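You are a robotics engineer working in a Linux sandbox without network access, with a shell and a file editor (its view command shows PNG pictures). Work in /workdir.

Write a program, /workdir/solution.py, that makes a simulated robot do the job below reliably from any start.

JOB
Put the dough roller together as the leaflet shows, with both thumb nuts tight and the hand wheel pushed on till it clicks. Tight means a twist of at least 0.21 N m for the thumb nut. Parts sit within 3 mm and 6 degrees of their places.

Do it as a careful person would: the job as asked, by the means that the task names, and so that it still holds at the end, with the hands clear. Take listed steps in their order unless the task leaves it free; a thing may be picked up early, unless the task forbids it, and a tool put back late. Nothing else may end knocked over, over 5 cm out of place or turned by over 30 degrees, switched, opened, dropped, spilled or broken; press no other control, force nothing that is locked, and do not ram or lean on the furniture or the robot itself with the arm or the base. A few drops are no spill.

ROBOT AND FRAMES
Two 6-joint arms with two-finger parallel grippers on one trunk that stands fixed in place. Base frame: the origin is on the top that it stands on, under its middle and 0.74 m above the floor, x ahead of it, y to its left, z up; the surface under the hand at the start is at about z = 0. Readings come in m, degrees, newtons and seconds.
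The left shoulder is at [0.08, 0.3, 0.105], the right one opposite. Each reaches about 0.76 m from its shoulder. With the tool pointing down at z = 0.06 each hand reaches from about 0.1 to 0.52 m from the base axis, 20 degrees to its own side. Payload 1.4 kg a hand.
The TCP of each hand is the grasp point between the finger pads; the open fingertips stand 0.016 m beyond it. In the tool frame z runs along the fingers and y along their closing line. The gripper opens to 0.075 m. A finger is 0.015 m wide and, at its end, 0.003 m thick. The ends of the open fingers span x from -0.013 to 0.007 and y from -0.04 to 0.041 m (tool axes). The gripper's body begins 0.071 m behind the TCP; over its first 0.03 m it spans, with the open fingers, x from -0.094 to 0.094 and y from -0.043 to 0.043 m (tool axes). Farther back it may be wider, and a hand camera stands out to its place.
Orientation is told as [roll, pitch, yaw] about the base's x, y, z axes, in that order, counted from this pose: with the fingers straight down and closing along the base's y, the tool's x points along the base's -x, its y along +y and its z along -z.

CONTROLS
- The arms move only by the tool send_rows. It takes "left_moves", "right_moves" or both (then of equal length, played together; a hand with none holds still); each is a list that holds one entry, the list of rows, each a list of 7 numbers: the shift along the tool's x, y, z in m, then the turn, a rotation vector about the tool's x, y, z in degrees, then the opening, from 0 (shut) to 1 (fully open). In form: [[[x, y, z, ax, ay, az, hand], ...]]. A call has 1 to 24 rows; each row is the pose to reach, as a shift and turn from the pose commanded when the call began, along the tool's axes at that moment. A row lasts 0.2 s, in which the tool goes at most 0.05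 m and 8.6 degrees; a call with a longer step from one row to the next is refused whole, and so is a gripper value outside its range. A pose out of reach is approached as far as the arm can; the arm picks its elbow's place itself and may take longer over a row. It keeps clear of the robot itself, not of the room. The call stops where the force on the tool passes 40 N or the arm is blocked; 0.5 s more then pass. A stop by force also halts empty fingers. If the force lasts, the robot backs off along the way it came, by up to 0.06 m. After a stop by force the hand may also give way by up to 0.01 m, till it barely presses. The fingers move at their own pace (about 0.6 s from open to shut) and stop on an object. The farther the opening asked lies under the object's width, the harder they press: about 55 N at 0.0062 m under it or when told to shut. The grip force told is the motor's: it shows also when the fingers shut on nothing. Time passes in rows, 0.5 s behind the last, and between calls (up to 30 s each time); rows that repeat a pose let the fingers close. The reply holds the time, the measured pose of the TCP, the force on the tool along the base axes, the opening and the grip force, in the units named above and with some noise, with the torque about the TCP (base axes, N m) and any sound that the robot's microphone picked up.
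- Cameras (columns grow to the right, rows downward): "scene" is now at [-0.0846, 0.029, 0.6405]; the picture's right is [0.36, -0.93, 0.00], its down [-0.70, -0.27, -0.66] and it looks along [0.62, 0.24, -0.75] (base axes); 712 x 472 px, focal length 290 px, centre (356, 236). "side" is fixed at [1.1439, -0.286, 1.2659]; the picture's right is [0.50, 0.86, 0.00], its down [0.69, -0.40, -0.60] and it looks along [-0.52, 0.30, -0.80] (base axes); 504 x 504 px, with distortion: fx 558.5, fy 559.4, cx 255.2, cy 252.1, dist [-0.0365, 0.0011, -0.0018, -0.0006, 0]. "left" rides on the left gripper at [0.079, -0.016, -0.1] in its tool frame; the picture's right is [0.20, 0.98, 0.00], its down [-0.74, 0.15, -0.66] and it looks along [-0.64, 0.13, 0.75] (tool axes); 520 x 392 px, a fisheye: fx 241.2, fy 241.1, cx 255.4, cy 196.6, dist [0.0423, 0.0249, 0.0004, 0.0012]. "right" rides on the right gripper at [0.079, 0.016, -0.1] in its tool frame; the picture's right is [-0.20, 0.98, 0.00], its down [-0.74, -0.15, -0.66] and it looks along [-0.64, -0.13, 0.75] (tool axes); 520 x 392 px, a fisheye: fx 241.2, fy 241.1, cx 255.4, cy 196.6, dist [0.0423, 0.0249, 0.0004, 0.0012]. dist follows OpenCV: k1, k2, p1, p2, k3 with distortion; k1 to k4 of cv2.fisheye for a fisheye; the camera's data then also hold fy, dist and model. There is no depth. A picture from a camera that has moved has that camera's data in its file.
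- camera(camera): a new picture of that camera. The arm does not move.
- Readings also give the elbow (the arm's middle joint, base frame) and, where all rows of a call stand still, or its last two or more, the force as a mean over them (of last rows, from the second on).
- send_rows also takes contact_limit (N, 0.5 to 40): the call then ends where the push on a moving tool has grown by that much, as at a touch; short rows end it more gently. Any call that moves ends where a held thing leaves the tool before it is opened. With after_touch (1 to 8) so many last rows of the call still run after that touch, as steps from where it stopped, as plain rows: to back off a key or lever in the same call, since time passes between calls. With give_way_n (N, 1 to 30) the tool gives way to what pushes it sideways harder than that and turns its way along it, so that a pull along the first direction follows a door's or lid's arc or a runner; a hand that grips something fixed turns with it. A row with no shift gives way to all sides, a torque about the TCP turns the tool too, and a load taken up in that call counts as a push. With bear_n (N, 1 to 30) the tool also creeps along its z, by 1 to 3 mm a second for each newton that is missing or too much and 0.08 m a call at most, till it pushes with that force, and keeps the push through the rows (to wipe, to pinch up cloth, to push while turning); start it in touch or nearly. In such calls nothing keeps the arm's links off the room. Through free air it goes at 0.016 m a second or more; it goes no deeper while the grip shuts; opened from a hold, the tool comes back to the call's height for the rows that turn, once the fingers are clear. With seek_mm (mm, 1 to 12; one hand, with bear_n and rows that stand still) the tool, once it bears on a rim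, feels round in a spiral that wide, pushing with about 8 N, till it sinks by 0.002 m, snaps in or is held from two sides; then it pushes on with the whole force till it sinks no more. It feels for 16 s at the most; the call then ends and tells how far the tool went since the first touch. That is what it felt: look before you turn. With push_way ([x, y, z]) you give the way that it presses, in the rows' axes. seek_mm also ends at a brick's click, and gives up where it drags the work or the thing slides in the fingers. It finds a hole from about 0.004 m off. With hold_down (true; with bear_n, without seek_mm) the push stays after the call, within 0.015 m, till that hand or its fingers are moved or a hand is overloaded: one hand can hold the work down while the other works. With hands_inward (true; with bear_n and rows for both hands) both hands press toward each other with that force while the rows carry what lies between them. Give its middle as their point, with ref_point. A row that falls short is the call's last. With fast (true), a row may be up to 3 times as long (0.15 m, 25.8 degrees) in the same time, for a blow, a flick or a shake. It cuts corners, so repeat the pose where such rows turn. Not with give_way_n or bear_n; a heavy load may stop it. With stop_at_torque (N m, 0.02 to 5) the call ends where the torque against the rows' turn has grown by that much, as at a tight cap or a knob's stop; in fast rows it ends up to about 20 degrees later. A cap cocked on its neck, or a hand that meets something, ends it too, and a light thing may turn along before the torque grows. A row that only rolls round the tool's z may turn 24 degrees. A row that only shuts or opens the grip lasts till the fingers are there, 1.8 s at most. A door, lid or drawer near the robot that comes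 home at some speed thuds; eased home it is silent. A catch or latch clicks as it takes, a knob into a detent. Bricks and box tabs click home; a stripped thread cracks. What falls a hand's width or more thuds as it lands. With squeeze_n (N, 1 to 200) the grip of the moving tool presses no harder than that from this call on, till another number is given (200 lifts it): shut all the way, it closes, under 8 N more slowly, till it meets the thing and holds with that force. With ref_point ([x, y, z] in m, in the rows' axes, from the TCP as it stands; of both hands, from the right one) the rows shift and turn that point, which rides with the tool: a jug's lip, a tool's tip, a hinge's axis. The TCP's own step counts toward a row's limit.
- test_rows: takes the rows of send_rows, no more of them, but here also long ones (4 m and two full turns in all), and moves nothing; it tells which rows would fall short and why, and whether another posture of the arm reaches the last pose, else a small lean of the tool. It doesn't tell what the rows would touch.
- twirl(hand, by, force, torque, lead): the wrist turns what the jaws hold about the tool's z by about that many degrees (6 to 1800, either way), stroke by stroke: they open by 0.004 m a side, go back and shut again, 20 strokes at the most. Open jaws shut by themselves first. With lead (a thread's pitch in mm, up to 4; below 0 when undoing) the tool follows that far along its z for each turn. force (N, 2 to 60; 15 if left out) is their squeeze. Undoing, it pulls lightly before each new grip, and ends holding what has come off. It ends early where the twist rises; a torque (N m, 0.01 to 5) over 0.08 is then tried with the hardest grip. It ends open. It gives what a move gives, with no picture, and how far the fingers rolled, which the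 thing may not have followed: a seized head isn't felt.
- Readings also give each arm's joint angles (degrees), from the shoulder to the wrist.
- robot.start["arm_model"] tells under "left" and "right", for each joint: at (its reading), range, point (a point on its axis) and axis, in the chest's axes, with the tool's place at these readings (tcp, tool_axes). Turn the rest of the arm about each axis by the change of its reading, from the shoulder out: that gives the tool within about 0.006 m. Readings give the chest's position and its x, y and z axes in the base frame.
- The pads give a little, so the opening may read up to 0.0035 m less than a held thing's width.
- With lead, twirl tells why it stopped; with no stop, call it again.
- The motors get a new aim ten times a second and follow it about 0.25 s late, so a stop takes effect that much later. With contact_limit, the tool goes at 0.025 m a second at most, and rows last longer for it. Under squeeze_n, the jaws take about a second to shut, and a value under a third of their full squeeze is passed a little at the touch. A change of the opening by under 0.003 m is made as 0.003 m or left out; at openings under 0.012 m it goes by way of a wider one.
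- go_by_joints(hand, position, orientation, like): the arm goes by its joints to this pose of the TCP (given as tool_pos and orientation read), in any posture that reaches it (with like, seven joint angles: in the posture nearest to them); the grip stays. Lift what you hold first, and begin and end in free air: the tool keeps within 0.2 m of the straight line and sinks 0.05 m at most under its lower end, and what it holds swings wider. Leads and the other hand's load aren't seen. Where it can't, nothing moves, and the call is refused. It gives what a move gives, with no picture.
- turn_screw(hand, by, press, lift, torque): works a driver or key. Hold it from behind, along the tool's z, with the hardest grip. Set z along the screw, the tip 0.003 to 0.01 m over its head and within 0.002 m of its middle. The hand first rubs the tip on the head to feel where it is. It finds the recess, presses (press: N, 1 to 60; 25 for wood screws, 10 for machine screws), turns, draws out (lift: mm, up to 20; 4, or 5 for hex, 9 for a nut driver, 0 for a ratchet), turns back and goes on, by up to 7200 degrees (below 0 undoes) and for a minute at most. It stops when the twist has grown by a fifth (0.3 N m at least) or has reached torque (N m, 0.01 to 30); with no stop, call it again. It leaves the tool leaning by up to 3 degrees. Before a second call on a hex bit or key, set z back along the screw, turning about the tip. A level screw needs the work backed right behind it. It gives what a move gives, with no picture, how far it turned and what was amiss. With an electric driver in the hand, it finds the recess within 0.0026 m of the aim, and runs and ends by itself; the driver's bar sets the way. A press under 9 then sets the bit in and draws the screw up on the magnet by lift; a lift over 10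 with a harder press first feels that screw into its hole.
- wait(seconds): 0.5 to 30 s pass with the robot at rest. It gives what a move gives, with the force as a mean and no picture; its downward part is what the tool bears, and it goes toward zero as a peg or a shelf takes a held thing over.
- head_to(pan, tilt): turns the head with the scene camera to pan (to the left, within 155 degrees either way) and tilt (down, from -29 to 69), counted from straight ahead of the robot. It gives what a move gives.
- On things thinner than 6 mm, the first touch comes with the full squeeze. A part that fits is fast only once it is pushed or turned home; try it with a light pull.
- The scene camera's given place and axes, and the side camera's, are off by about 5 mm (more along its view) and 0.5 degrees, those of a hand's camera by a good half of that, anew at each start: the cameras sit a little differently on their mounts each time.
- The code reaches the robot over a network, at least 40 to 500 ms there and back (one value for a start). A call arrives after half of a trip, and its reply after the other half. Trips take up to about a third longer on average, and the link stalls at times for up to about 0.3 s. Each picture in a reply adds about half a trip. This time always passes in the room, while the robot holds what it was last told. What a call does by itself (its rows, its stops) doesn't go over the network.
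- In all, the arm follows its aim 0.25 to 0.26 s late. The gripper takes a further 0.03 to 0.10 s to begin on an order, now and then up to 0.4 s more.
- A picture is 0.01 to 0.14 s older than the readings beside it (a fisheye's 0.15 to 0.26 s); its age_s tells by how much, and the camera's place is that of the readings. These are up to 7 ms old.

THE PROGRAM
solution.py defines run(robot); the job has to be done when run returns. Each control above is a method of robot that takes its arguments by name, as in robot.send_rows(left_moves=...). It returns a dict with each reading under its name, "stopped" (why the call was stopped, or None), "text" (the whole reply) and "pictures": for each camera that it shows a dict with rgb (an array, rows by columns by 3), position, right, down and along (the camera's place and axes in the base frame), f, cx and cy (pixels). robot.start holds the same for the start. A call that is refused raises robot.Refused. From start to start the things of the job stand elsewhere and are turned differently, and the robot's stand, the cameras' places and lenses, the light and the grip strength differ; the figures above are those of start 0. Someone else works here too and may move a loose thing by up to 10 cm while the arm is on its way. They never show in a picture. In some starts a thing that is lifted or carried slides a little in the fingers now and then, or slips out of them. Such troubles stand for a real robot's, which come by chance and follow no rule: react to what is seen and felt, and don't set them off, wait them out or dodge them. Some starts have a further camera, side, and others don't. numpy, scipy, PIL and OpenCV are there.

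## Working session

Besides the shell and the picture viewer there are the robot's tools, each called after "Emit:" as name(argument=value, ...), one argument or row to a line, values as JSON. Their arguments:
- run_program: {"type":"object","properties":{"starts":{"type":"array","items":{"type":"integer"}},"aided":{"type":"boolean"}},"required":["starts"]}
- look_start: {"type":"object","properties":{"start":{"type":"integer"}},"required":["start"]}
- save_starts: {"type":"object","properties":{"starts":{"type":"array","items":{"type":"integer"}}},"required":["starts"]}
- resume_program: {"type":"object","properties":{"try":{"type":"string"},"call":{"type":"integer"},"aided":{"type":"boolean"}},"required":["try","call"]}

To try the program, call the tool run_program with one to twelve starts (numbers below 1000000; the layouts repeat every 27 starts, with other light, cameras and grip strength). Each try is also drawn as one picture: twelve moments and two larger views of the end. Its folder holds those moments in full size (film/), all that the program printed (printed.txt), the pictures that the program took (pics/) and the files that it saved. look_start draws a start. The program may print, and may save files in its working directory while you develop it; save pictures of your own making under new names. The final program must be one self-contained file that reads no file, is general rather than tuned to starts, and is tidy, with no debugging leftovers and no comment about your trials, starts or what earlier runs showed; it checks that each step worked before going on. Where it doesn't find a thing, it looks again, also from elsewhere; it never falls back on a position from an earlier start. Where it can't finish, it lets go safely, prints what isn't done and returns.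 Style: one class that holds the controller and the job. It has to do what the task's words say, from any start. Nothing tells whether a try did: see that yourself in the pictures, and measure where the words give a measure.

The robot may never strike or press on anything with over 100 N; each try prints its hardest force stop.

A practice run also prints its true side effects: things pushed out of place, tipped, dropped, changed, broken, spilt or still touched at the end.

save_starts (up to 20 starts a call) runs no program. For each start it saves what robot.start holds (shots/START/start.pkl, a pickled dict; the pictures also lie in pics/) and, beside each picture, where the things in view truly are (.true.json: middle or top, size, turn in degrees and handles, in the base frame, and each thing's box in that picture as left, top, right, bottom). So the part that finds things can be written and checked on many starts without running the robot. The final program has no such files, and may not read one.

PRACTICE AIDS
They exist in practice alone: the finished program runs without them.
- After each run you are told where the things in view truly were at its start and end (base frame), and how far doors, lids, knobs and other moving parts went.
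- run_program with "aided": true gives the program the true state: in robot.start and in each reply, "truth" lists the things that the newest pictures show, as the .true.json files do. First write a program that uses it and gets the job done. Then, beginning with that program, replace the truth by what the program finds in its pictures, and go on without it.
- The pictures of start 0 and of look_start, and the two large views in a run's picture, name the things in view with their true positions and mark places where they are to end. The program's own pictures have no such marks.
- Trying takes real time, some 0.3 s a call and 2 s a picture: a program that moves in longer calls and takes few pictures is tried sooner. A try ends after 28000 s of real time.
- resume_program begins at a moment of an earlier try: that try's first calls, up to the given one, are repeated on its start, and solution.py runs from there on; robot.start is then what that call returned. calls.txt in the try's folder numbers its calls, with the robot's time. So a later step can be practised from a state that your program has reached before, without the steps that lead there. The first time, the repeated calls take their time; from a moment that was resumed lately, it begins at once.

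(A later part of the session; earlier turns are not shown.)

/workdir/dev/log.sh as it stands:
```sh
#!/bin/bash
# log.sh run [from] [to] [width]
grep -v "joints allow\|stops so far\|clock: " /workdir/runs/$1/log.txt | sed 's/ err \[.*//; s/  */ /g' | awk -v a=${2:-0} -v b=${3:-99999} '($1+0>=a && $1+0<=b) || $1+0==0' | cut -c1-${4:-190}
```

```bash
cd /workdir && cat src/h_work.py
```

```text
    # ------------------------------------------------------------ taking a part and putting it down

    def approach(self, arm, thing, tool):
        """Looks at a loose part once more from close by, and brings the tool to this pose in the part's frame."""
        if not self.travel(arm, self.posture(arm, shift(HOVER * Z) @ thing.pose @ tool)) or not self.confirm(arm, thing):
            return False
        target = thing.pose @ tool
        if not np.isfinite(self.merit(arm, target[None], arm.opening, thing, 0.002)[0]):
            return False
        for height, slack in ((0.02, 8), (0, 2)):
            if self.glide(arm, shift(height * Z) @ target):
                self.trim(arm, shift(height * Z) @ target, TIP, variance(2.5, 2.5, slack, 1.5, 1.5, 2), 2)
        if norm(apply(self.tool(arm), TIP) - apply(target, TIP)) < 0.007:
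            return True
        self.rise(arm, HOVER)
        return False

    def pick(self, plan):
        """Takes a part. False if the hand didn't get to it."""
        arm, thing = plan.arm, plan.thing
        arm.opening = plan.gape
        arm.failed.append(thing.pose @ plan.tool)
        if not self.approach(arm, thing, plan.tool):
            return False
        self.set_fingers(arm, 0)
        if abs(arm.width - plan.width) > GRIP_PLAY:
            self.set_fingers(arm, max(arm.width + 0.008, plan.gape))
            self.rise(arm, HOVER)
            self.lose(thing)
            return False
        if thing.kind in STANDS and thing.home is None:
            self.fixtures.append((SHAPES[STANDS[thing.kind]], thing.pose))
        if not self.on_frame(thing):
            thing.home = thing.pose
        thing.grip = inv(plan.grasp @ twist(gap(np.eye(4), inv(thing.pose @ plan.tool) @ self.tool(arm)) * [1, 0, 1, 0, 1, 0]))
        arm.held, thing.width = thing, plan.width
        self.rise(arm, HOVER)
        arm.failed.pop()
        return True

    def shove(self, thing, reach):
        """Slides a part that is hard to reach to a better place. False if that is harder still."""
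        merit, arm, gape, start, end = max(self.shoves(thing), key=lambda way: way[0], default=[-np.inf] * 5)
        if merit <= reach - 1:
            return False
        arm.opening = gape
        arm.failed.append(thing.pose @ start)
        if self.approach(arm, thing, start):
            self.set_fingers(arm, NARROW)
            self.glide(arm, thing.pose @ end, 0.2, free=False)
            self.set_fingers(arm, gape)
            self.rise(arm, 0.06)
            self.forget(thing)
            thing.pose = thing.pose @ end @ inv(start)
        return True

    def let_go(self, arm, meant, way=Z):
        """Opens the fingers a little, turns the tool as it was meant to stand, and draws it off the part."""
        thing, arm.held = arm.held, None
        thing.pose = self.tool(arm) @ thing.grip
        self.relax(arm)
        self.set_fingers(arm, thing.width + 0.007)
        if norm(gap(self.tool(arm), meant)[3:]) > rad(3):
            self.glide(arm, pose(meant[:3, :3], apply(self.tool(arm), TIP) + 0.002 * way) @ shift(-TIP), free=False)
        self.rise(arm, 0.05, unit(way - meant[:3, 1] * (way @ meant[:3, 1])))

    def put_down(self, arm, place):
        """Sets the held part on the table: at this place, or where it came from if the arm doesn't get there."""
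        thing = arm.held
        for place in (place, thing.home):
            if self.travel(arm, self.posture(arm, shift(0.03 * Z) @ place @ inv(thing.grip))):
                break
            arm.failed.append(place @ inv(thing.grip))
        self.sight_held(arm, self.look(arm))
        for height in (0.012, -0.008):
            self.glide(arm, shift(height * Z) @ place @ inv(thing.grip), 0.2, free=height > 0)
        self.let_go(arm, self.tool(arm))
        thing.pose = shift((thing.pose - place)[:3, 3] * [1, 1, 0]) @ place

    # ------------------------------------------------------------ putting a part in

    def tool_at(self, arm, seat, height):
        """Where the tool is when its part is that far from a seat."""
        return self.frame @ shift(height * HANDLING[arm.held.kind].way) @ seat @ inv(arm.held.grip)

    def offset(self, kind, seat, T):
        """How far a part at T (in the frame) is from a seat along its way in, and beside that way, at its worse end."""
        how = HANDLING[kind]
        d = apply(T, how.ends) - apply(seat, how.ends)
        return (d @ how.way).max(), norm(np.cross(d, how.way), axis=1).max()

    def held_offset(self, arm, seat):
        return self.offset(arm.held.kind, seat, inv(self.frame) @ self.tool(arm) @ arm.held.grip)

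    def swung(self, arm, q, height):
        """A posture raised by the shoulder alone, which leaves all other joints where friction holds them."""
        return q + LIFT * height / (self.motion(arm, (self.tool(arm, q) @ arm.held.grip)[:3, 3], q)[2] @ LIFT)

    def locate(self, arm):
        """Finds the held part and the frame in one picture."""
        view = self.look(arm)
        self.sight_held(arm, view)
        self.sight_frame(arm, view)

    def line_up(self, arm, seat):
        """Brings the held part right before where it engages, by sight."""
        how = HANDLING[arm.held.kind]
        for _ in range(4):
            self.locate(arm)
            entry = self.posture(arm, self.tool_at(arm, seat, how.entry))
            if entry[2] < LOW[2] + 0.01 or np.abs(entry - np.clip(entry, LOW, HIGH)).max() > rad(1):
                return False
            hover = self.tool(arm, self.swung(arm, entry, 0.006)) if how.way[2] else self.tool_at(arm, seat, how.entry + 0.005)
            if self.held_offset(arm, seat)[0] > how.entry + 0.017:
                self.glide(arm, hover)
            elif not self.trim(arm, hover, arm.held.grip[:3, 3], how.tolerance):
                break
        return True

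    def wiggle(self, arm, seat, height):
        """Moves the held part round in a growing spiral, turning it to and fro, while it is pushed toward this height."""
        how, grip = HANDLING[arm.held.kind], arm.held.grip
        angle = np.linspace(0, 8 * np.pi, 41)[:, None]
        size = np.minimum(0.3 + angle / 28, (8 * np.pi - angle) / 3)
        round_about = 0.0065 * size * (np.cos(angle) * X + np.sin(angle) * np.cross(how.way, X))
        parts = shift(round_about + height * how.way) @ seat @ pose(rot(rad(1.5) * size * np.sin(0.62 * angle) * Z))
        self.follow(arm, self.posture(arm, self.frame @ parts @ inv(grip)), free=False)

    def work_in(self, arm, seat, depth):
        """Whether the held part has come this near to its seat. If it hasn't, it is wiggled."""
        how = HANDLING[arm.held.kind]
        for wiggled in (False, True):
            self.locate(arm)
            height, beside = self.held_offset(arm, seat)
            engaged = height < depth and beside < 2.5 * how.vague
            if wiggled or engaged:
                return engaged
            self.wiggle(arm, seat, min(height, how.entry) - 0.009)

    def let_down(self, arm, seat):
        """Moves the held part in with a light push. False if it doesn't go in."""
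        how = HANDLING[arm.held.kind]
        depth = how.entry - 0.014 - self.held_offset(arm, seat)[0]
        if how.way[2]:
            self.follow(arm, [self.swung(arm, arm.q, depth)], 0.15, free=False)
        else:
            self.glide(arm, shift(depth * self.frame[:3, :3] @ how.way) @ self.tool(arm), 0.15, free=False)
        if not self.work_in(arm, seat, how.entry - 0.0035):
            return False
        fall = how.loose + self.release(arm, arm.held, seat[None], inv(arm.held.grip)[None], arm.held.width)[0][0]
        if how.loose or self.held_offset(arm, seat)[0] < fall + 0.002:
            return True
        self.glide(arm, self.tool_at(arm, seat, fall if fall else -0.005), 0.2, free=False)
        return self.work_in(arm, seat, 1.3 * fall + 0.005) or self.held_offset(arm, seat)[0] < how.entry - 0.015

    def put_in(self, arm, seat):
        """Puts the held part into its seat, or else back where it came from. True if it was let go in the seat."""
        how = HANDLING[arm.held.kind]
        if self.travel(arm, self.posture(arm, self.tool_at(arm, seat, how.above))):
            for across, along in ((0, 0), (-1, 0), (1, 0), (0, 1), (0, -1)):
                if not self.line_up(arm, shift(how.vague * (across * X + along * np.cross(how.way, X))) @ seat):
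                    break
                if self.let_down(arm, seat):
                    self.let_go(arm, self.tool_at(arm, seat, 0), Z if how.way[2] else -self.tool(arm)[:3, 2])
                    self.set_fingers(arm, FULL_OPENING)
                    return True
                self.glide(arm, self.tool_at(arm, seat, how.entry + 0.008))
            self.rise(arm, 0.03, self.frame[:3, :3] @ how.way)
        arm.failed.append(self.tool_at(arm, seat, how.above - 0.01))
        self.put_down(arm, arm.held.home)
        return False

    def inspect(self, arm, thing, seat, heights):
        """Seeks a part at about these heights over its seat. Gives its pose in the frame, or None."""
        view = self.look(arm)
        self.sight_frame(arm, view)
        way, others = HANDLING[thing.kind].way, self.screens(arm, view, thing.pose)
        spread = variance(*(0.8 + 2.2 * np.abs(way @ seat[:3, :3])), 2, 2, 1)
        fits = [fit(view, SHAPES[thing.kind], inv(view.pose) @ self.frame @ shift(h * way) @ seat, spread, others) for h in heights]
        found = max(fits, key=lambda f: f.quality + 0.1 * (f is fits[0]))
        return inv(self.frame) @ view.pose @ found.pose if found.quality > 0.45 and found.support > 15 else None

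    def check(self, arm, thing, seat):
        """Whether a part that was let go rests where it should. If it sticks on its way there, it is pushed home."""
        how, T = HANDLING[thing.kind], None
        seat = planar(*seat[:2, 3], yaw_of(seat), seat[2, 3]) if how.way[2] else seat
        for count in range(4):
            T = self.inspect(self.look_at(thing) if count else arm, thing, seat, np.arange(how.loose, how.entry + 0.006, 0.006))
            if T is None:
                continue
            thing.pose, (height, beside) = self.frame @ T, self.offset(thing.kind, seat, T)
            if height < how.loose + 0.004 and beside < 0.004:
                thing.pose = self.frame @ shift((T - seat)[:3, 3] * [1, 1, 0]) @ seat
                self.fitted.append(thing)
                self.forget(thing)
                return True
            if count in (1, 2) and beside < 0.004:
                shape, end = SHAPES[thing.kind], max(how.ends, key=lambda end: T[:3, :3] @ end @ how.way)
                face = 0.009 if thing.kind == "wheel" else (shape.centre + shape.extent)[2]
                self.push(thing, apply(T, 0.55 * end) + face * how.way, [8, 14])
        if T is None:
            self.forget(thing)
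        return False

    # ------------------------------------------------------------ the nuts and the wheel

    def stroke(self, arm, nut):
        """The longest clockwise run of grasps round a nut that the arm can follow."""
        best, score = [], -np.inf
        for lean in range(0, 51, 5):
            grasps = holds([NUT_RIM], np.arange(270, -270, -STROKE_STEP), [lean], 0)[0]
            tools = shift([[0 * Z], [0.012 * Z]]) @ nut.pose @ grasps
            fine = (self.ease(arm, tools) > -0.3).all(0)
            if fine.any():
                fine[fine] = (self.room(arm, self.posture(arm, tools[:, fine]), 0.046, nut) > TOUCH).all(0)
            for run in np.split(np.arange(len(fine)), np.flatnonzero(np.diff(fine)) + 1):
                run = run[max(len(run) - 25, 0) // 2:][:25]
                if fine[run[0]] and len(run) - lean / 8 > score:
                    best, score = grasps[run], len(run) - lean / 8
        return best

    def tighten(self, arm, path):
        """Turns a nut in small steps with the full grip, till it resists enough. Gives the twist that it took."""
        self.set_fingers(arm, 0)
        twists = []
        for before, q in zip(path, path[1:]):
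            self.play(arm, [self.rest(arm, q) + np.clip((q - before) / rad(0.05), -1, 1) * PLAY] * 2)
            twists.append(self.reply[arm.name + "_torque"][2] - WRIST_DRAG)
            if min(twists[-2:]) > TWIST or self.blocked:
                break
        return max(twists)

    def screw(self, nut, seat):
        """Runs a nut down stroke by stroke, with a light grip that slips once it is seated, and then tightens it."""
        self.begin_afresh()
        nut.pose = self.frame @ seat
        arm, grasps = max(((arm, self.stroke(arm, nut)) for arm in self.arms),
                          key=lambda way: len(way[1]) - 100 * norm((nut.pose[:3, 3] - arm_base(way[0].side))[:2]))
        if len(grasps) < 4:
            raise RuntimeError("there is no room to turn a nut")
        height, arm.opening = HANDLING["nut"].loose, 0.048
        self.travel(arm, self.posture(arm, nut.pose @ shift(0.04 * Z) @ grasps[0]))
        self.sight_frame(arm, self.look(arm))
        self.glide(arm, self.frame @ seat @ shift(height * Z) @ grasps[0])
        for count in range(20 + 600 // len(grasps)):
            T = self.inspect(arm, nut, seat, height + np.array([0, -0.002, 0.002]))
            before, height = height, height - 0.0003 if T is None else (T - seat)[2, 3]
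            stud = self.frame @ seat @ shift((height - 0.001) * Z)
            self.trim(arm, stud @ grasps[0], TIP, variance(2, 2, 2.5, 2, 2, 5), 1)
            if height < 0.002 and before - height < 1e-5 * len(grasps) or height < -0.002:
                tools = stud @ turned(Z, np.arange(0, -STROKE_STEP * min(len(grasps) - 1, 8), -1.5)) @ grasps[0]
                twist = self.tighten(arm, self.posture(arm, tools))
            else:
                self.set_fingers(arm, 0.029)
                self.follow(arm, self.posture(arm, stud @ grasps[::-2][::-1]), free=False, relax=False)
                twist = 0
            self.relax(arm)
            self.set_fingers(arm, 0.048)
            if twist > TWIST:
                self.rise(arm, 0.05)
                return
            path = self.posture(arm, stud @ grasps[::2])
            self.follow(arm, path[np.abs(path - arm.q).max(1).argmin()::-1])
        raise RuntimeError("a nut didn't get tight")

    def press(self, arm, force):
        """Pushes with the fingertips for a moment, by laying the aim beyond them."""
        bend = self.bend(arm, arm.q, force, apply(self.tool(arm), TIP))
        self.play(arm, [self.rest(arm, arm.q) + bend + np.clip(bend, -0.7 * PLAY, 0.7 * PLAY)] * 4, 0.3)
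        self.play(arm, [self.rest(arm, arm.q)] * 2, 0.5)

    def push(self, thing, point, forces):
        """Pushes a part along its way in, with the fingertips on either side of a point (in the frame), till it clicks."""
        way, slants = HANDLING[thing.kind].way, range(-40, 41, 10)
        R = rot(np.cross(Z, way) * np.pi / 2) @ Rotation.from_euler("XYZ", list(product(slants, slants, range(0, 360, 30))), True).as_matrix() @ DOWN
        tools = pose(R, point - R @ [0.001, 0, 0.016])
        merit = [np.minimum(self.merit(arm, self.frame @ shift(0.004 * way) @ tools, 0.022, None), self.merit(arm, self.frame @ shift(0.05 * way) @ tools, 0.022, None))
                 - 30 * (1 + R[:, :, 2] @ way) for arm in self.arms]
        if not np.isfinite(np.max(merit)):
            return
        k, n = np.unravel_index(np.argmax(merit), np.shape(merit))
        arm, (away, near, nearer, beyond) = self.arms[k], self.frame @ shift(np.outer([0.05, 0.03, 0.02, -0.005], way)) @ tools[n]
        arm.opening = 0.022
        arm.failed.append(beyond)
        if self.travel(arm, self.posture(arm, away)):
            for tool in (near, nearer):
                self.sight_frame(arm, self.look(arm))
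                self.glide(arm, tool)
                self.trim(arm, tool, TIP, variance(*(1.5 + 1.5 * np.abs(way)), 3, 3, 3))
            self.glide(arm, beyond, 0.15, free=False)
            for force in forces:
                if not self.snapped:
                    self.press(arm, -force * self.frame[:3, :3] @ way)
            self.rise(arm, 0.05, self.frame[:3, :3] @ way)

    def push_on(self, wheel, seat):
        """Pushes the wheel along its shaft till it clicks."""
        for _ in range(4):
            if not self.snapped:
                self.push(wheel, seat[:3, 3] - 0.009 * Y, range(8, 37, 4))
        if not self.snapped:
            raise RuntimeError("the wheel didn't click")

    # ------------------------------------------------------------ the job

    def find_frame(self, picture):
        view = self.scene_view(picture)
        for found in spot(view, "frame", np.array([0.38, 0.12]), 0.25, 2)[:1]:
            if found.quality > 0.65:
                self.frame = planar(*found.pose[:2, 3], wrap(yaw_of(found.pose), np.pi))
                self.fixtures = [(SHAPES["frame"], self.frame), (SHAPES["mast"], np.eye(4))]

    def get_ready(self):
        """Finds the frame, learns where the hands' cameras sit, and seeks the parts."""
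        pictures = self.robot.start["pictures"]
        self.find_frame(pictures["scene"])
        for pan in (0, 40, -30):
            if self.frame is None:
                self.find_frame(self.look_round(pan, 50))
        if self.frame is None:
            raise RuntimeError("the roller's frame wasn't found")
        for arm in self.arms:
            arm.mount = find_mount(view_of(pictures[arm.name]), arm.side, arm.width)
            self.sight_frame(arm, self.hand_view(arm, pictures[arm.name]))
            self.anchor(arm)
            self.follow(arm, self.route(arm, self.parked(arm, np.degrees(arm.q[0]) * arm.side)), pause=1)
        self.search([kind for kind, _ in STEPS])
        on_table = [T[:2, 3] for shape, T in self.obstacles() if shape is not SHAPES["tin"]] + [arm_base(side)[:2] for side in (1, -1)]
        self.places = PLACES[Delaunay(on_table).find_simplex(PLACES[:, :2]) >= 0]

    def on_frame(self, thing):
        return thing.pose[2, 3] > 0.045 and (np.abs((inv(self.frame) @ thing.pose)[:2, 3]) < [0.1, 0.17]).all() and thing.home is not None

    def loose(self, kind):
        """The loose parts that will do as this kind, each in that kind's frame; those that lie best come first."""
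        things = [t for t in self.things if t.kind == kind or {t.kind, kind} == set(BUSHES)]
        for thing in things:
            if thing.kind != kind or kind == "block" and thing.pose[2, 2] < -0.5:
                thing.kind, thing.pose = kind, thing.pose @ FLIPS[kind]
        ranks = [round(t.pose[2, 2] - 0.3) + 3 * self.on_frame(t) for t in things]
        return [thing for thing, rank in zip(things, ranks) if rank == max(ranks)]

    def candidates(self, kind):
        """The parts to choose from. They are sought if none is known, and looked at from close by if in doubt."""
        searches = 0
        for _ in range(20):
            things = self.loose(kind)
            upright = bool(things) and things[0].pose[2, 2] > 0.8
            doubtful = [t for t in (things if upright else self.things) if t.kind == kind and not t.sure]
            if doubtful:
                if not self.confirm(self.look_at(doubtful[0]), doubtful[0]):
                    self.hunt(doubtful[0])
            elif not upright and self.missing(family_of(kind)) > 0 and searches < 3:
                self.search(family_of(kind))
                searches += 1
                if searches == 2:
                    self.upset.add(family_of(kind))
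                    self.mistaken = []
            else:
                break
        if not self.loose(kind):
            raise RuntimeError(f"no {kind} was found")
        return self.loose(kind)

    def choose(self, kind, seat):
        """The best next move toward getting a part into a seat."""
        things = self.candidates(kind)
        if things[0].pose[2, 2] > 0.8 or kind not in BLOCKS:
            gives = [self.giving(arm, things[0], seat) for arm in self.arms]
            plans = [self.plan(thing, HANDLING[kind], gives) for thing in things]
        else:
            plans = [self.moving(thing, True) for thing in things]
        plan = max(plans, key=lambda plan: (plan.merit, plan.reach))
        return plan.reach < -2.5 and self.clearing(plan.thing, plan.reach) or plan

    def carry_out(self, plan):
        """True if the plan's part is in its seat afterwards."""
        arm, thing = plan.arm, plan.thing
        hard = plan.reach < (-2.5 if thing.kind in ("plate", "bridge") else -4.5)
        if hard and thing.kind not in STANDS and not self.on_frame(thing) and self.shove(thing, plan.reach):
            return False
        if not np.isfinite(plan.merit):
            raise RuntimeError(f"the {thing.kind} can't be reached")
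        if not self.pick(plan):
            return False
        if plan.last:
            return self.put_in(arm, plan.goal) and self.check(arm, thing, plan.goal)
        self.put_down(arm, plan.goal)
        thing.sure = thing.pose[2, :3] @ thing.home[2, :3] > 0.9
        return False

    def begin_afresh(self):
        self.snapped = False
        for arm in self.arms:
            arm.failed, arm.looked = [], []

    def fit_part(self, kind, seat):
        """Gets a part of this kind into a seat, trying anew after whatever goes amiss."""
        self.begin_afresh()
        for _ in range(20):
            plan, known = self.choose(kind, seat), len(self.things)
            try:
                if self.carry_out(plan):
                    return plan.thing
            except InterruptedError:
                self.rise(plan.arm, 0.02)
                if plan.last and self.offset(kind, plan.goal, inv(self.frame) @ plan.thing.pose)[1] < 0.005 and self.check(plan.arm, plan.thing, plan.goal):
                    return plan.thing
            if len(self.things) < known:
                self.hunt(plan.thing)
        raise RuntimeError(f"the {kind} couldn't be put in")

    def withdraw(self):
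        """Puts back what is still held, and takes the hands clear."""
        troubles = InterruptedError, RuntimeError, self.robot.Refused
        for arm in sorted(self.arms, key=lambda arm: not arm.held):
            with suppress(*troubles):
                if arm.held:
                    self.put_down(arm, arm.held.home)
            with suppress(*troubles):
                self.travel(arm, self.parked(arm))

    def work(self):
        undone = [(kind, seat) for kind, seats in STEPS for seat in seats]
        try:
            self.get_ready()
            while undone:
                kind, seat = undone[0]
                thing = self.fit_part(kind, seat)
                if kind == "nut":
                    self.screw(thing, seat)
                elif kind == "wheel":
                    self.push_on(thing, seat)
                self.built = joined(self.built, SHAPES[kind], (inv(self.frame) @ thing.pose)[:3, 3])
                undone.pop(0)
        except (RuntimeError, self.robot.Refused) as trouble:
            print(f"Stopped: {trouble}. Not done: {', '.join(kind for kind, _ in undone)}.")
        if self.frame is not None:
            self.withdraw()


def run(robot):
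    Assembler(robot).work()
```

```bash
cd /workdir && dev/log.sh 032_start56 533 640 | grep -v "trim\|route" | cut -c1-200 | head -70; dev/log.sh 032_start56 0 300 | grep -i "known\|HUNT\|=====\|confirm\|slip" | cut -c1-220
```

```text
 533 held q 0.87 n 156 [ 0.13 -0.11 -1.18 -0.54 0.81 -0.29]
 535 let_go
 538 look_at cap [ 324.96 -185.57 20.18]
 541 sight right cap q 0.85 n 123 [ 2.53 -4.64 0.09 -1.21 0.85 -0.01]
 541 confirm True bearing True [ 327.49 -190.21 20.27] up [ 1. -0.03 -0. ]
 541 chose merit -1.9 reach -0.0 in 0.7 s
 541 pick right cap at [ 313.35 -176.07 20.18] yaw -46 merit -1.89 z [ 0.99 -0. -0.16] up [-1. -0.03 0. ] stop (array([0.16, 0.15]), array([-1., 0., 0.]))
 543 sight right cap q 0.89 n 173 [-0.04 0.49 0.03 0.45 0.3 -0.73]
 543 confirm True cap True [ 313.32 -175.58 20.21] up [-1. -0.02 -0. ]
 547 picked True F [-1. 0. -2.] w 25.1
 547 put_down
 549 held q 0.90 n 173 [ 0.14 -0.25 -0.76 -0.04 -0.11 -0.03]
 551 let_go
 554 chose merit -0.4 reach -0.0 in 0.1 s
 554 pick right cap at [159.46 150.09 20.18] yaw -90 merit -0.37 z [ 0.59 -0. -0.81] up [-1. 0. 0.] stop (array([ 0.36, -0.22]), array([0., 0., 1.]))
 556 sight right cap q 0.83 n 184 [-0.23 2.33 0.22 0.01 0.45 -1.53]
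 556 confirm True cap True [159.24 152.42 20.4 ] up [-1. -0.01 -0. ]
 560 picked True F [ 1. 0. -2.] w 25.1
 560 put_down
 563 held q 0.84 n 110 [-2.27 -0.27 1.62 0.05 -2.22 0.24]
 565 let_go
 568 look_at cap [ 361.82 -221.79 -0.22]
 571 sight right cap q 0.84 n 149 [-0.82 2.78 -0.41 0.88 -2.05 -0.39]
 571 confirm True bearing True [ 361. -219.01 -0.63] up [-0. 0.04 1. ]
 571 chose merit -0.9 reach -0.0 in 1.3 s
 571 pick right cap at [ 360.28 -219.31 19.35] yaw 114 merit -0.85 z [-0.71 0. 0.71] up [ 0. 0.04 -1. ] stop (array([ 0.33, -0.19]), array([1., 0., 0.]))
 573 sight right cap q 0.84 n 193 [-0.29 -4.14 0.16 -2.32 2.7 -0. ]
 573 confirm True cap True [ 359.99 -223.46 19.51] up [-0.02 -0.02 -1. ]
 577 picked True F [ 0. -1. -2.] w 25.1
 577 put_down
 580 held q 0.85 n 152 [-0.2 -0.08 -0.22 -0.4 2.21 -0.4 ]
 582 let_go
 585 look_at cap [ 326.16 -185.47 20.18]
 588 sight right cap q 0.86 n 141 [ 4.48 -3.8 -0.01 -0.52 0.91 -1.45]
 588 confirm True bearing True [ 330.64 -189.27 20.17] up [ 1. -0.02 0. ]
 588 chose merit -1.9 reach -0.0 in 1.6 s
 588 pick right cap at [ 316.87 -174.78 20.27] yaw -47 merit -1.87 z [ 0.99 -0. -0.16] up [-1. -0.02 -0. ] stop (array([0.16, 0.15]), array([-1., 0., 0.]))
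 590 sight right cap q 0.85 n 166 [-1.91 -0.51 0.06 -0.24 0.56 -0.09]
 590 confirm True cap True [ 314.95 -175.29 20.32] up [-1. -0.03 -0.01]
 594 picked True F [ 0. -0. -1.] w 25.1
 594 put_down
 596 held q 0.91 n 165 [-0.68 -0.26 0.03 0.17 0.3 -0.17]
 598 let_go
 601 chose merit -0.4 reach -0.0 in 0.1 s
 601 pick right cap at [159.68 150.71 20.18] yaw -90 merit -0.37 z [ 0.59 -0. -0.81] up [-1. 0. 0.] stop (array([ 0.36, -0.22]), array([0., 0., 1.]))
 603 sight right cap q 0.84 n 189 [ 0.5 2.2 0.31 0.14 0.45 -1.56]
 603 confirm True cap True [160.18 152.91 20.49] up [-1. -0.01 -0. ]
 608 picked True F [-0. 0. -1.] w 25.1
 608 put_down
 611 held q 0.84 n 113 [-0.97 -0.44 3.33 0.44 -0.95 0.37]
 613 let_go
 616 look_at cap [ 360.95 -221.83 -0.22]
 618 sight right cap q 0.78 n 131 [-1.3 -0.67 0.05 1.31 1.14 0.26]
 618 confirm True bearing True [ 359.65 -222.5 -0.17] up [-0.03 -0.01 1. ]
 618 chose merit -0.8 reach -0.0 in 1.1 s
 618 pick right cap at [ 360.05 -222.95 19.82] yaw -30 merit -0.84 z [-0.71 0. 0.71] up [ 0.03 -0.01 -1. ] stop (array([ 0.33, -0.19]), array([1., 0., 0.]))
 621 sight right cap q 0.93 n 212 [ 0.29 -0.7 0.01 -2.76 -0.35 -0.14]
 621 confirm True cap True [ 360.34 -223.65 19.83] up [-0.02 -0.02 -1. ]
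 625 picked True F [ 1. 1. -1.] w 25.1
 625 put_down
 626 STOPPED send_rows stopped in row 6 (right hand): the held thing left the tool; the commanded pose is now the measured one
 626 TEXT send_rows heard: thud
 628 LOST cap w 0.0 at [ 358.09 -218.17 110.11]
 629 HUNT cap [ 360.5 -224.3 111.31]
 629 look_at cap [ 360.5 -224.3 0. ]
 631 known wheel(427,-73) plate(610,-45) nut(616,136) nut(513,89) bridg(126,714) plate(322,45) beari(404,-198)
 635 END fitted 7 clock 1636.8 real 2892
 11 known wheel(427,-73) plate(322,45) plate(610,-45) block(263,-292) block(171,167) beari(134,223) beari(202,-78) cap(305,-30) cap(285,-139) nut(616,136) nut(513,89)
 13 known wheel(427,-73) plate(322,45) plate(610,-45) block(263,-292) block(171,167) beari(134,223) beari(202,-78) cap(305,-30) cap(285,-139) nut(616,136) nut(513,89) bridg(126,714)
 18 known wheel(427,-73) plate(322,45) plate(610,-45) block(263,-292) block(171,167) beari(134,223) beari(202,-78) cap(305,-30) cap(285,-139) nut(616,136) nut(513,89) bridg(126,714) drive(12
 18 ===== bearing [ 0. 116. 50.] clock 51.3 real 90
 20 confirm True bearing True [134.59 226.23 -0.04] up [-0. -0. 1.]
 23 confirm True bearing True [207.64 -81.88 0.32] up [ 0.01 -0.01 1. ]
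 25 confirm True bearing True [209.86 -80.52 0.62] up [0.01 0. 1. ]
 32 HUNT bearing [210.62 -82.73 43.89]
 37 known wheel(427,-73) plate(322,45) plate(610,-45) block(263,-292) block(171,167) beari(305,-30) beari(285,-139) nut(616,136) nut(513,89) bridg(126,714) drive(126,466) upper(125,546) bear
 42 confirm True bearing True [132.32 226.56 -0.11] up [-0.01 -0.01 1. ]
 51 confirm True bearing True [132.8 227.03 -0.22] up [-0.01 -0.01 1. ]
 65 confirm True bearing True [160.94 100.84 -0.28] up [-0.01 0.01 1. ]
 87 ===== bearing [ 0. -116. 50.] clock 211.3 real 383
 90 confirm True cap True [309.05 -31.52 0.25] up [ 0. -0.01 1. ]
 92 confirm True cap True [ 290.99 -144.35 0.51] up [ 0. -0.1 0.99]
 97 confirm True bearing True [ 289.95 -146.59 20.6 ] up [-0.01 -0.06 -1. ]
 113 confirm True bearing True [ 328.98 -188.49 19.94] up [ 1. -0.02 -0.03]
 116 confirm True bearing True [ 333.3 -187.4 20.14] up [ 1. -0.04 -0.03]
 126 confirm True bearing True [ 338.66 -187.19 20.98] up [ 1. -0.01 -0.03]
 136 confirm True bearing True [ 332.46 -188.82 21.05] up [ 1. -0.03 -0.01]
 153 confirm True bearing True [ 365.65 -179.32 -0.23] up [-0.03 0.05 1. ]
 158 confirm True bearing True [ 368.85 -179.98 0.13] up [-0.04 0. 1. ]
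 180 ===== drive roller [ 0. 0. 70.] clock 464.6 real 847
 183 confirm True drive roller True [128.67 470.18 34.35] up [-0. -0. 1.]
 205 ===== block [ 0. 116. 70.] clock 520.1 real 961
 209 confirm True block True [ 260.32 -295.95 -0.06] up [-0.01 0.02 1. ]
 213 confirm False block False [171.4 167.2 0. ] up [0. 0. 1.]
 213 HUNT block [171.4 167.2 0. ]
 215 known wheel(427,-73) plate(610,-45) nut(616,136) nut(513,89) bridg(126,714) upper(125,546) beari(307,-36) plate(322,45) beari(308,-31) block(260,-295) block(90,136)
 217 confirm True block True [ 92.29 135.13 0.2 ] up [-0.01 -0. 1. ]
 239 ===== block [ 0. -116. 70.] clock 605.4 real 1152
 242 confirm True block True [ 264.51 -301.07 0.85] up [-0.04 -0. 1. ]
 269 ===== upper roller [ 0. 0. 117.3] clock 674.4 real 1305
 272 confirm True upper roller True [126.11 551.95 34.49] up [-0. -0. 1.]
 299 ===== cap [ 0. 116. 117.3] clock 744.2 real 1455
```

```bash
cd /workdir && cat src/c_models.py; grep -n "TIPPING\|HANDLING" src/e_hand.py src/f_control.py | head
```

```text
# ---------------------------------------------------------------- the things, in millimetres
# Each is modelled as it sits in the roller: x away from the robot, y along the rollers to the gears, z up.

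CHEEK, STUD, PLATE_X, PLATE_Y = 116.0, 28.2, 67.9, 80.5
SLOT_FLOOR, POST_TOP, STUD_TOP, PIN_TOP, REST_TOP, REST_PIN_TOP = 50.0, 138.1, 161.2, 147.5, 77.8, 89.0
BRASS_HEIGHT, BLUE_HEIGHT, NUT_SEAT = 20.0, 47.5, 146.2


def frame_solids():
    solids = [box(-104, 104, -140, 140, 1, 6.2, WHITE)]
    for s in (-1, 1):
        solids += [box(-39.6, 39.6, s * 108, s * 123.7, 6.2, SLOT_FLOOR, RED, 0.4),
                   box(s * 34.6, s * 39.9, -108, 108, 6.2, 39.3, RED, 0.5),
                   rod(2, STUD, s * CHEEK, 3.9, POST_TOP, STUD_TOP), rod(2, -STUD, s * CHEEK, 3.6, POST_TOP, PIN_TOP, weight=0.3)]
        for r in (-1, 1):
            solids += [box(r * 15.7, r * 39.6, s * 108, s * 123.7, SLOT_FLOOR, POST_TOP, RED, 0.4),
                       box(r * 48.4, r * 88.5, s * 72.8, s * 88.4, 6.2, REST_TOP, PLAIN, 0.6),
                       rod(2, r * PLATE_X, s * PLATE_Y, 3, REST_TOP, REST_PIN_TOP)]
    return solids


def block_solids(height, tint, grooves):
    return ([box(-14.4, 14.4, -8.8, 8.8, 0, height, tint, 0.3)]
            + [box(-20.4, 20.4, s * 8.8, s * 12.7, 0, height, tint, 0.3) for s in (-1, 1)]
            + [rod(1, 0, z, 6.5, -12.7, 12.7, cut=True) for z in grooves])


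def roller_solids(stub):
    return [rod(1, 0, 0, 22.2, -90.1, 90.1, WHITE), rod(1, 0, 0, 13, -98.3, 98.3), rod(1, 0, 0, 5.9, -stub, 133.5),
            rod(1, 0, 0, 25.5, 133.5, 141.7, BLACK, 0.05)]


def bridge_solids():
    solids = [box(-11.1, 11.1, -104, 104, 3.6, 8, WHITE, 0.5), box(-10.4, 10.4, -69.8, 69.8, 8, 22.2, BLACK, 1.8)]
    for s in (-1, 1):
        solids += [box(-40, 40, s * 104, s * 128, 0, 8, WHITE, 0.5)]
        solids += [rod(2, r * STUD, s * CHEEK, 4.8, 0, 8, cut=True) for r in (-1, 1)]
    return solids


SHAPES = {
    "frame": shape_of(frame_solids()),
    "bearing": shape_of(block_solids(BRASS_HEIGHT, BRASS, [BRASS_HEIGHT]), 0.001),
    "cap": shape_of(block_solids(BRASS_HEIGHT, BRASS, [0]), 0.001),
    "block": shape_of(block_solids(BLUE_HEIGHT, BLUE, [0, BLUE_HEIGHT]), 0.001),
    "drive roller": shape_of(roller_solids(154.5) + [rod(1, 0, 0, 8.5, -136.5, -132.5)]),
    "upper roller": shape_of(roller_solids(134.5)),
    "bridge": shape_of(bridge_solids(), 0.0015),
    "nut": shape_of([rod(2, 0, 0, 15.1, 6.25, 18, BLACK), rod(2, 0, 0, 9.9, 0, 6.25, weight=0.5),
                     rod(2, 0, 0, 4.8, 0, 18, cut=True)], 0.001),
    "plate": shape_of([box(-27.5, 27.5, -95.7, 95.7, 0, 12, WHITE, 0.3)]
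                      + [rod(2, 0, s * PLATE_Y, 4.5, 0, 12, cut=True) for s in (-1, 1)], 0.0015),
    "wheel": shape_of([rod(1, 0, 0, 42, -8, 8, RED), rod(1, 0, 0, 16, -9, 9, RED), rod(1, 0, 0, 7.3, -9, 9, cut=True),
                       rod(1, 0, 33.5, 8, -37, -8, BLACK, 0.3)] + [rod(1, 0, 0, 33.9, s * 7, s * 8, cut=True) for s in (-1, 1)], 0.0015),
    "tin": shape_of([rod(2, 0, 0, 66, 0, 164, weight=0.5), rod(2, 0, 0, 67.5, 155, 164), rod(2, 0, 0, 66.4, 48, 108),
                     rod(2, 0, 0, 12, 164, 178)], 0.005),
    "mast": shape_of([rod(2, 0, 0, 62, 0, 650)], 0.05),
    "cradle": shape_of([box(-45, 45, -110, 110, -34, -28)] + [box(-45, 45, s * 110, s * 122, -34, -4) for s in (-1, 1)], 0.05),
    "stand": shape_of([box(-38, 38, -24, 24, -52, -46), box(-30, 30, -13, 13, -46, -26)], 0.05),
    "leaflet": shape_of([box(0, 3, -212, 212, 0, 303, WHITE)], 0.006),
}

# How each thing stands at the start, above its place on the table.
RESTS = {kind: np.eye(4) for kind in SHAPES} | {
    "drive roller": shift(0.034 * Z), "upper roller": shift(0.034 * Z), "wheel": shift(0.052 * Z),
    "leaflet": pose(rot(rad(30) * Y))}

# How else things may lie: the blocks upright or on one of four sides, the others on the table or on top of something.
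# A bearing that is upside down is a cap.
BLOCKS = ("bearing", "cap", "block")
SIDES = rot(np.array([0 * X, X, Y, -X, -Y]) * np.pi / 2)
LIES = {kind: pose(SIDES, np.outer(np.abs(SIDES[:, 2]) @ SHAPES[kind].extent, Z)) @ shift(-SHAPES[kind].centre) for kind in BLOCKS}
LIES |= {kind: shift(np.outer([0.023 * ("roller" in kind), 0.055, 0.095], Z)) for kind in SHAPES if kind not in BLOCKS}
FLIPS = {kind: pose(rot(np.pi * Y), 2 * SHAPES[kind].centre) for kind in BLOCKS}

# The turn about the upright after which a thing looks the same, or within which it is sought.
PERIODS = {"nut": 0.1, "bearing": np.pi, "cap": np.pi, "block": np.pi, "plate": np.pi, "bridge": np.pi,
           "frame": np.pi, "leaflet": np.pi}

# The left hand's camera in the tool frame, and its fingers' outlines from their inner faces. The right is mirrored.
MOUNT = pose(Rotation.from_matrix([[0.20282, -0.73845, -0.64308], [0.97922, 0.15315, 0.13296],
                                   [0.0003, -0.65669, 0.75416]]).as_matrix(), [0.07905, -0.0161, -0.1001])
FINGERS = np.array([
    [[5.6, 24.3, -68.0], [7.1, 22.7, -49.3], [7.1, 7.1, -12.4], [7.3, 2.5, 12.9],
     [-4.0, 0.3, 15.3], [-19.7, 0.5, -2.1], [-45.7, 2.0, -33.2], [-80.0, 2.0, -68.0]],
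    [[6.6, -25.0, -61.5], [6.8, -24.9, -54.4], [6.6, -7.4, -12.3], [7.1, -2.8, 11.7],
     [-3.0, 0.2, 14.4], [-20.8, -0.3, -2.9], [-51.7, -1.9, -46.6], [-80.0, -2.0, -68.0]]]) / 1e3
FULL_OPENING = 0.075


src/e_hand.py:90:HANDLING = {
src/e_hand.py:113:TIPPING = {kind: handling(*block_holds(1e3 * SHAPES[kind].centre[2], range(-180, 180, 9), None), 0, [], skews=(0, 15, -15)) for kind in BLOCKS}
src/f_control.py:80:        return self.bend(arm, q, 9.8 * HANDLING[arm.held.kind].mass * Z, (self.tool(arm, q) @ arm.held.grip)[:3, 3])
```

```bash
cd /workdir && dev/log.sh 032_start56 22 42 400 | cut -c1-400; ls runs/032_start56/pics | head -40; cat src/d_vision.py | sed -n '/^def spot/,$p'
```

```text
 23 sight left bearing q 0.90 n 138 [ 5.02 -3.27 0.32 -0.7 -0.24 -1.18]
 23 confirm True bearing True [207.64 -81.88 0.32] up [ 0.01 -0.01 1. ]
 23 chose merit -0.7 reach 0.0 in 2.9 s
 23 pick left bearing at [207.64 -81.88 0.32] yaw -17 merit -0.69 z [ 0.26 0. -0.97] up [ 0.01 -0.01 1. ] stop None
 23 route left 3 to [-69. 29. 81. 62. 11. -49.]
 25 sight left bearing q 0.87 n 172 [ 2.22 1.37 0.3 0.75 -0.43 0.63]
 25 confirm True bearing True [209.86 -80.52 0.62] up [0.01 0. 1. ]
 26 trim False [ 0.98 0.07 -0.97 -0.03 -0.29 0.09] -> [ 0.98 0.07 -0.97 -0.03 -0.29 0.09]
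 27 trim False [ 0.32 0.24 -0.63 0.12 -0.13 0.11] -> [ 0.32 0.24 -0.63 0.12 -0.13 0.11]
 29 STOPPED send_rows stopped in row 6 (left hand): the held thing left the tool; the commanded pose is now the measured one
 31 LOST bearing w 0.0 at [208.14 -82.04 67.45]
 32 HUNT bearing [210.62 -82.73 43.89]
 32 look_at bearing [210.62 -82.73 0. ]
 32 route left 2 to [100. 20. 62. 80. 0. 0.]
 34 route right 1 to [ 33. -12. 128. 42. 11. 65.]
 37 known wheel(427,-73) plate(322,45) plate(610,-45) block(263,-292) block(171,167) beari(305,-30) beari(285,-139) nut(616,136) nut(513,89) bridg(126,714) drive(126,466) upper(125,546) beari(134,226) cap(307,-36)
 37 chose merit -4.6 reach -2.5 in 0.8 s
 37 pick left bearing at [134.59 226.23 -0.04] yaw -60 merit -4.65 z [-0. -0.17 -0.98] up [-0. -0. 1.] stop (array([0.16, 0.1 ]), array([0., 0., 1.]))
 37 route right 1 to [-100. 20. 62. 80. 0. 0.]
 39 route left 2 to [-12. -21. 137. 74. -7. -40.]
 42 sight left bearing q 0.97 n 158 [-2.27 0.33 -0.08 0.36 0.69 0.08]
 42 confirm True bearing True [132.32 226.56 -0.11] up [-0.01 -0.01 1. ]
000_left.json
000_left.png
000_right.json
000_right.png
000_scene.json
000_scene.png
000_side.json
000_side.png
002_scene.json
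002_scene.png
015_scene.json
015_scene.png
017_scene.json
017_scene.png
024_scene.json
024_scene.png
027_left.json
027_left.png
031_left.json
031_left.png
034_left.json
034_left.png
050_right.json
050_right.png
057_left.json
057_left.png
068_left.json
068_left.png
076_left.json
076_left.png
085_left.json
085_left.png
094_left.json
094_left.png
096_left.json
096_left.png
101_left.json
101_left.png
103_left.json
103_left.png
def spot(view, kind, centre, radius, count, allowed=None, side=0):
    """Looks for things of a kind that stand on the table round `centre`. Gives fits in the base frame, best first."""
    shape, rest, eye = SHAPES[kind], LIES[kind][side] if side else RESTS[kind], inv(view.pose)
    size = norm(shape.extent[:2])
    step = float(np.clip(size / 6, 0.005, 0.012))
    grid = np.array(list(product(np.arange(-radius, radius + step, step), repeat=2))) + centre[:2]
    main = max(shape.solids, key=lambda s: (s.tint != PLAIN) * s.half.prod() * (norm(s.mid[:2]) < 0.02))
    grid = np.column_stack([grid, 0 * grid[:, 0] + apply(rest, main.mid)[2]])
    pixels = project(view, apply(eye, grid)).reshape(round(len(grid) ** 0.5), -1, 2)
    likely = np.where(sample(view.free, pixels) > 0, sample(view.tints[main.tint], pixels), size > 0.15).ravel() > 0.3
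    grid = grid[likely | (kind in ("leaflet", "frame"))]
    grid = grid[allowed(grid)] if allowed and len(grid) else grid
    if not len(grid):
        return []
    period = PERIODS.get(kind, 2 * np.pi)
    yaws = np.arange(-period / 2, period / 2, min(1.6 * step / size, 0.5))
    pick = np.random.default_rng(0).permutation(len(grid) * len(yaws))[:30000]
    spots = np.column_stack([grid[pick // len(yaws), :2], yaws[pick % len(yaws)]])
    poses = eye @ planar(*spots.T) @ rest
    score = np.concatenate([agreement(view, shape, poses[k:k + 3000], min(0.8 * step, 0.008)) for k in range(0, len(poses), 3000)])
    turn = np.degrees(yaws[1] - yaws[0]) if len(yaws) > 1 else 0.1
    level = np.kron(np.eye(2), rest[:3, :3].T)
    found = []
    while len(found) < count and score.max() > 0.15:
        close = norm(spots[:, :2] - spots[score.argmax(), :2], axis=1) < max(0.03, 0.35 * size)
        tries, left = [], np.where(close, score, -1)
        while len(tries) < 3 and left.max() > 0.65 * score.max():
            best = left.argmax()
            T, colour = climb(view, shape, poses[best:best + 1], level @ variance(*[step * 1e3] * 2, 1.5, 0, 0, turn) @ level.T, 4, 150)
            tries.append(fit(view, shape, T, level @ variance(5, 5, 2, 0.5, 0.5, 8) @ level.T))
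            tries[-1].colour = colour
            left[np.abs(wrap(spots[:, 2] - spots[best, 2], period)) < 0.6] = -1
        found.append(max(tries, key=lambda f: f.quality + 2 * f.colour))
        found[-1].pose = view.pose @ found[-1].pose
        score[close] = -1
    return sorted(found, key=lambda f: -f.quality - f.colour)


def spot_fallen(view, kind, centre, radius, count, allowed):
    """The same for things that have fallen, and may lean on something."""
    fallen = []
    for side in range(3):
        for rough in spot(view, kind, centre, radius, count, allowed, side):
            if rough.colour > 0.35:
                T = seek(view, SHAPES[kind], inv(view.pose) @ rough.pose, variance(3, 3, 3, 8, 8, 8)).pose
                poses = [T, T @ FLIPS[kind]] if kind in FLIPS else [T]
                found = max((fit(view, SHAPES[kind], T, variance(2, 2, 2, 3, 3, 3)) for T in poses), key=lambda f: f.quality)
                found.colour, found.pose = agreement(view, SHAPES[kind], found.pose[None], 0.002)[0], view.pose @ found.pose
                fallen.append(found)
    return sorted(fallen, key=lambda f: -2 * f.quality - f.colour)


def spot_tins(view, xs, ys):
    """Looks for tins by their edges alone, since they mirror the table's colour. Gives poses in the base frame."""
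    shape, eye = SHAPES["tin"], view.pose[:3, 3]
    x, y = np.array(list(product(xs, ys))).T
    poses = inv(view.pose) @ planar(x, y, np.arctan2(y - eye[1], x - eye[0]))
    _, P, out = seen_edges(shape, inv(poses)[:, :3, 3].mean(0))
    inner, outer = (project(view, apply(poses, P + way * 0.005 * out)) for way in (-1, 1))
    a, b = sample(view.colour, inner), sample(view.colour, outer)
    contrast = np.minimum(norm(a - b, axis=-1) / (a[..., 0] + b[..., 0] + 50), 0.1)
    score, found = (contrast * sample(view.free, inner) * sample(view.free, outer)).mean(1), []
    for _ in range(3):
        close = np.hypot(x - x[score.argmax()], y - y[score.argmax()]) < 0.1
        fits = [fit(view, shape, T, variance(10, 10, 2, 0.3, 0.3, 0.1)) for T in poses[np.argsort(-score * close)[:4]]]
        found.append(max(fits, key=lambda f: f.quality * f.support))
        score[close] = 0
    return [view.pose @ f.pose for f in found if f.quality > 0.42 and f.support > 70]
```

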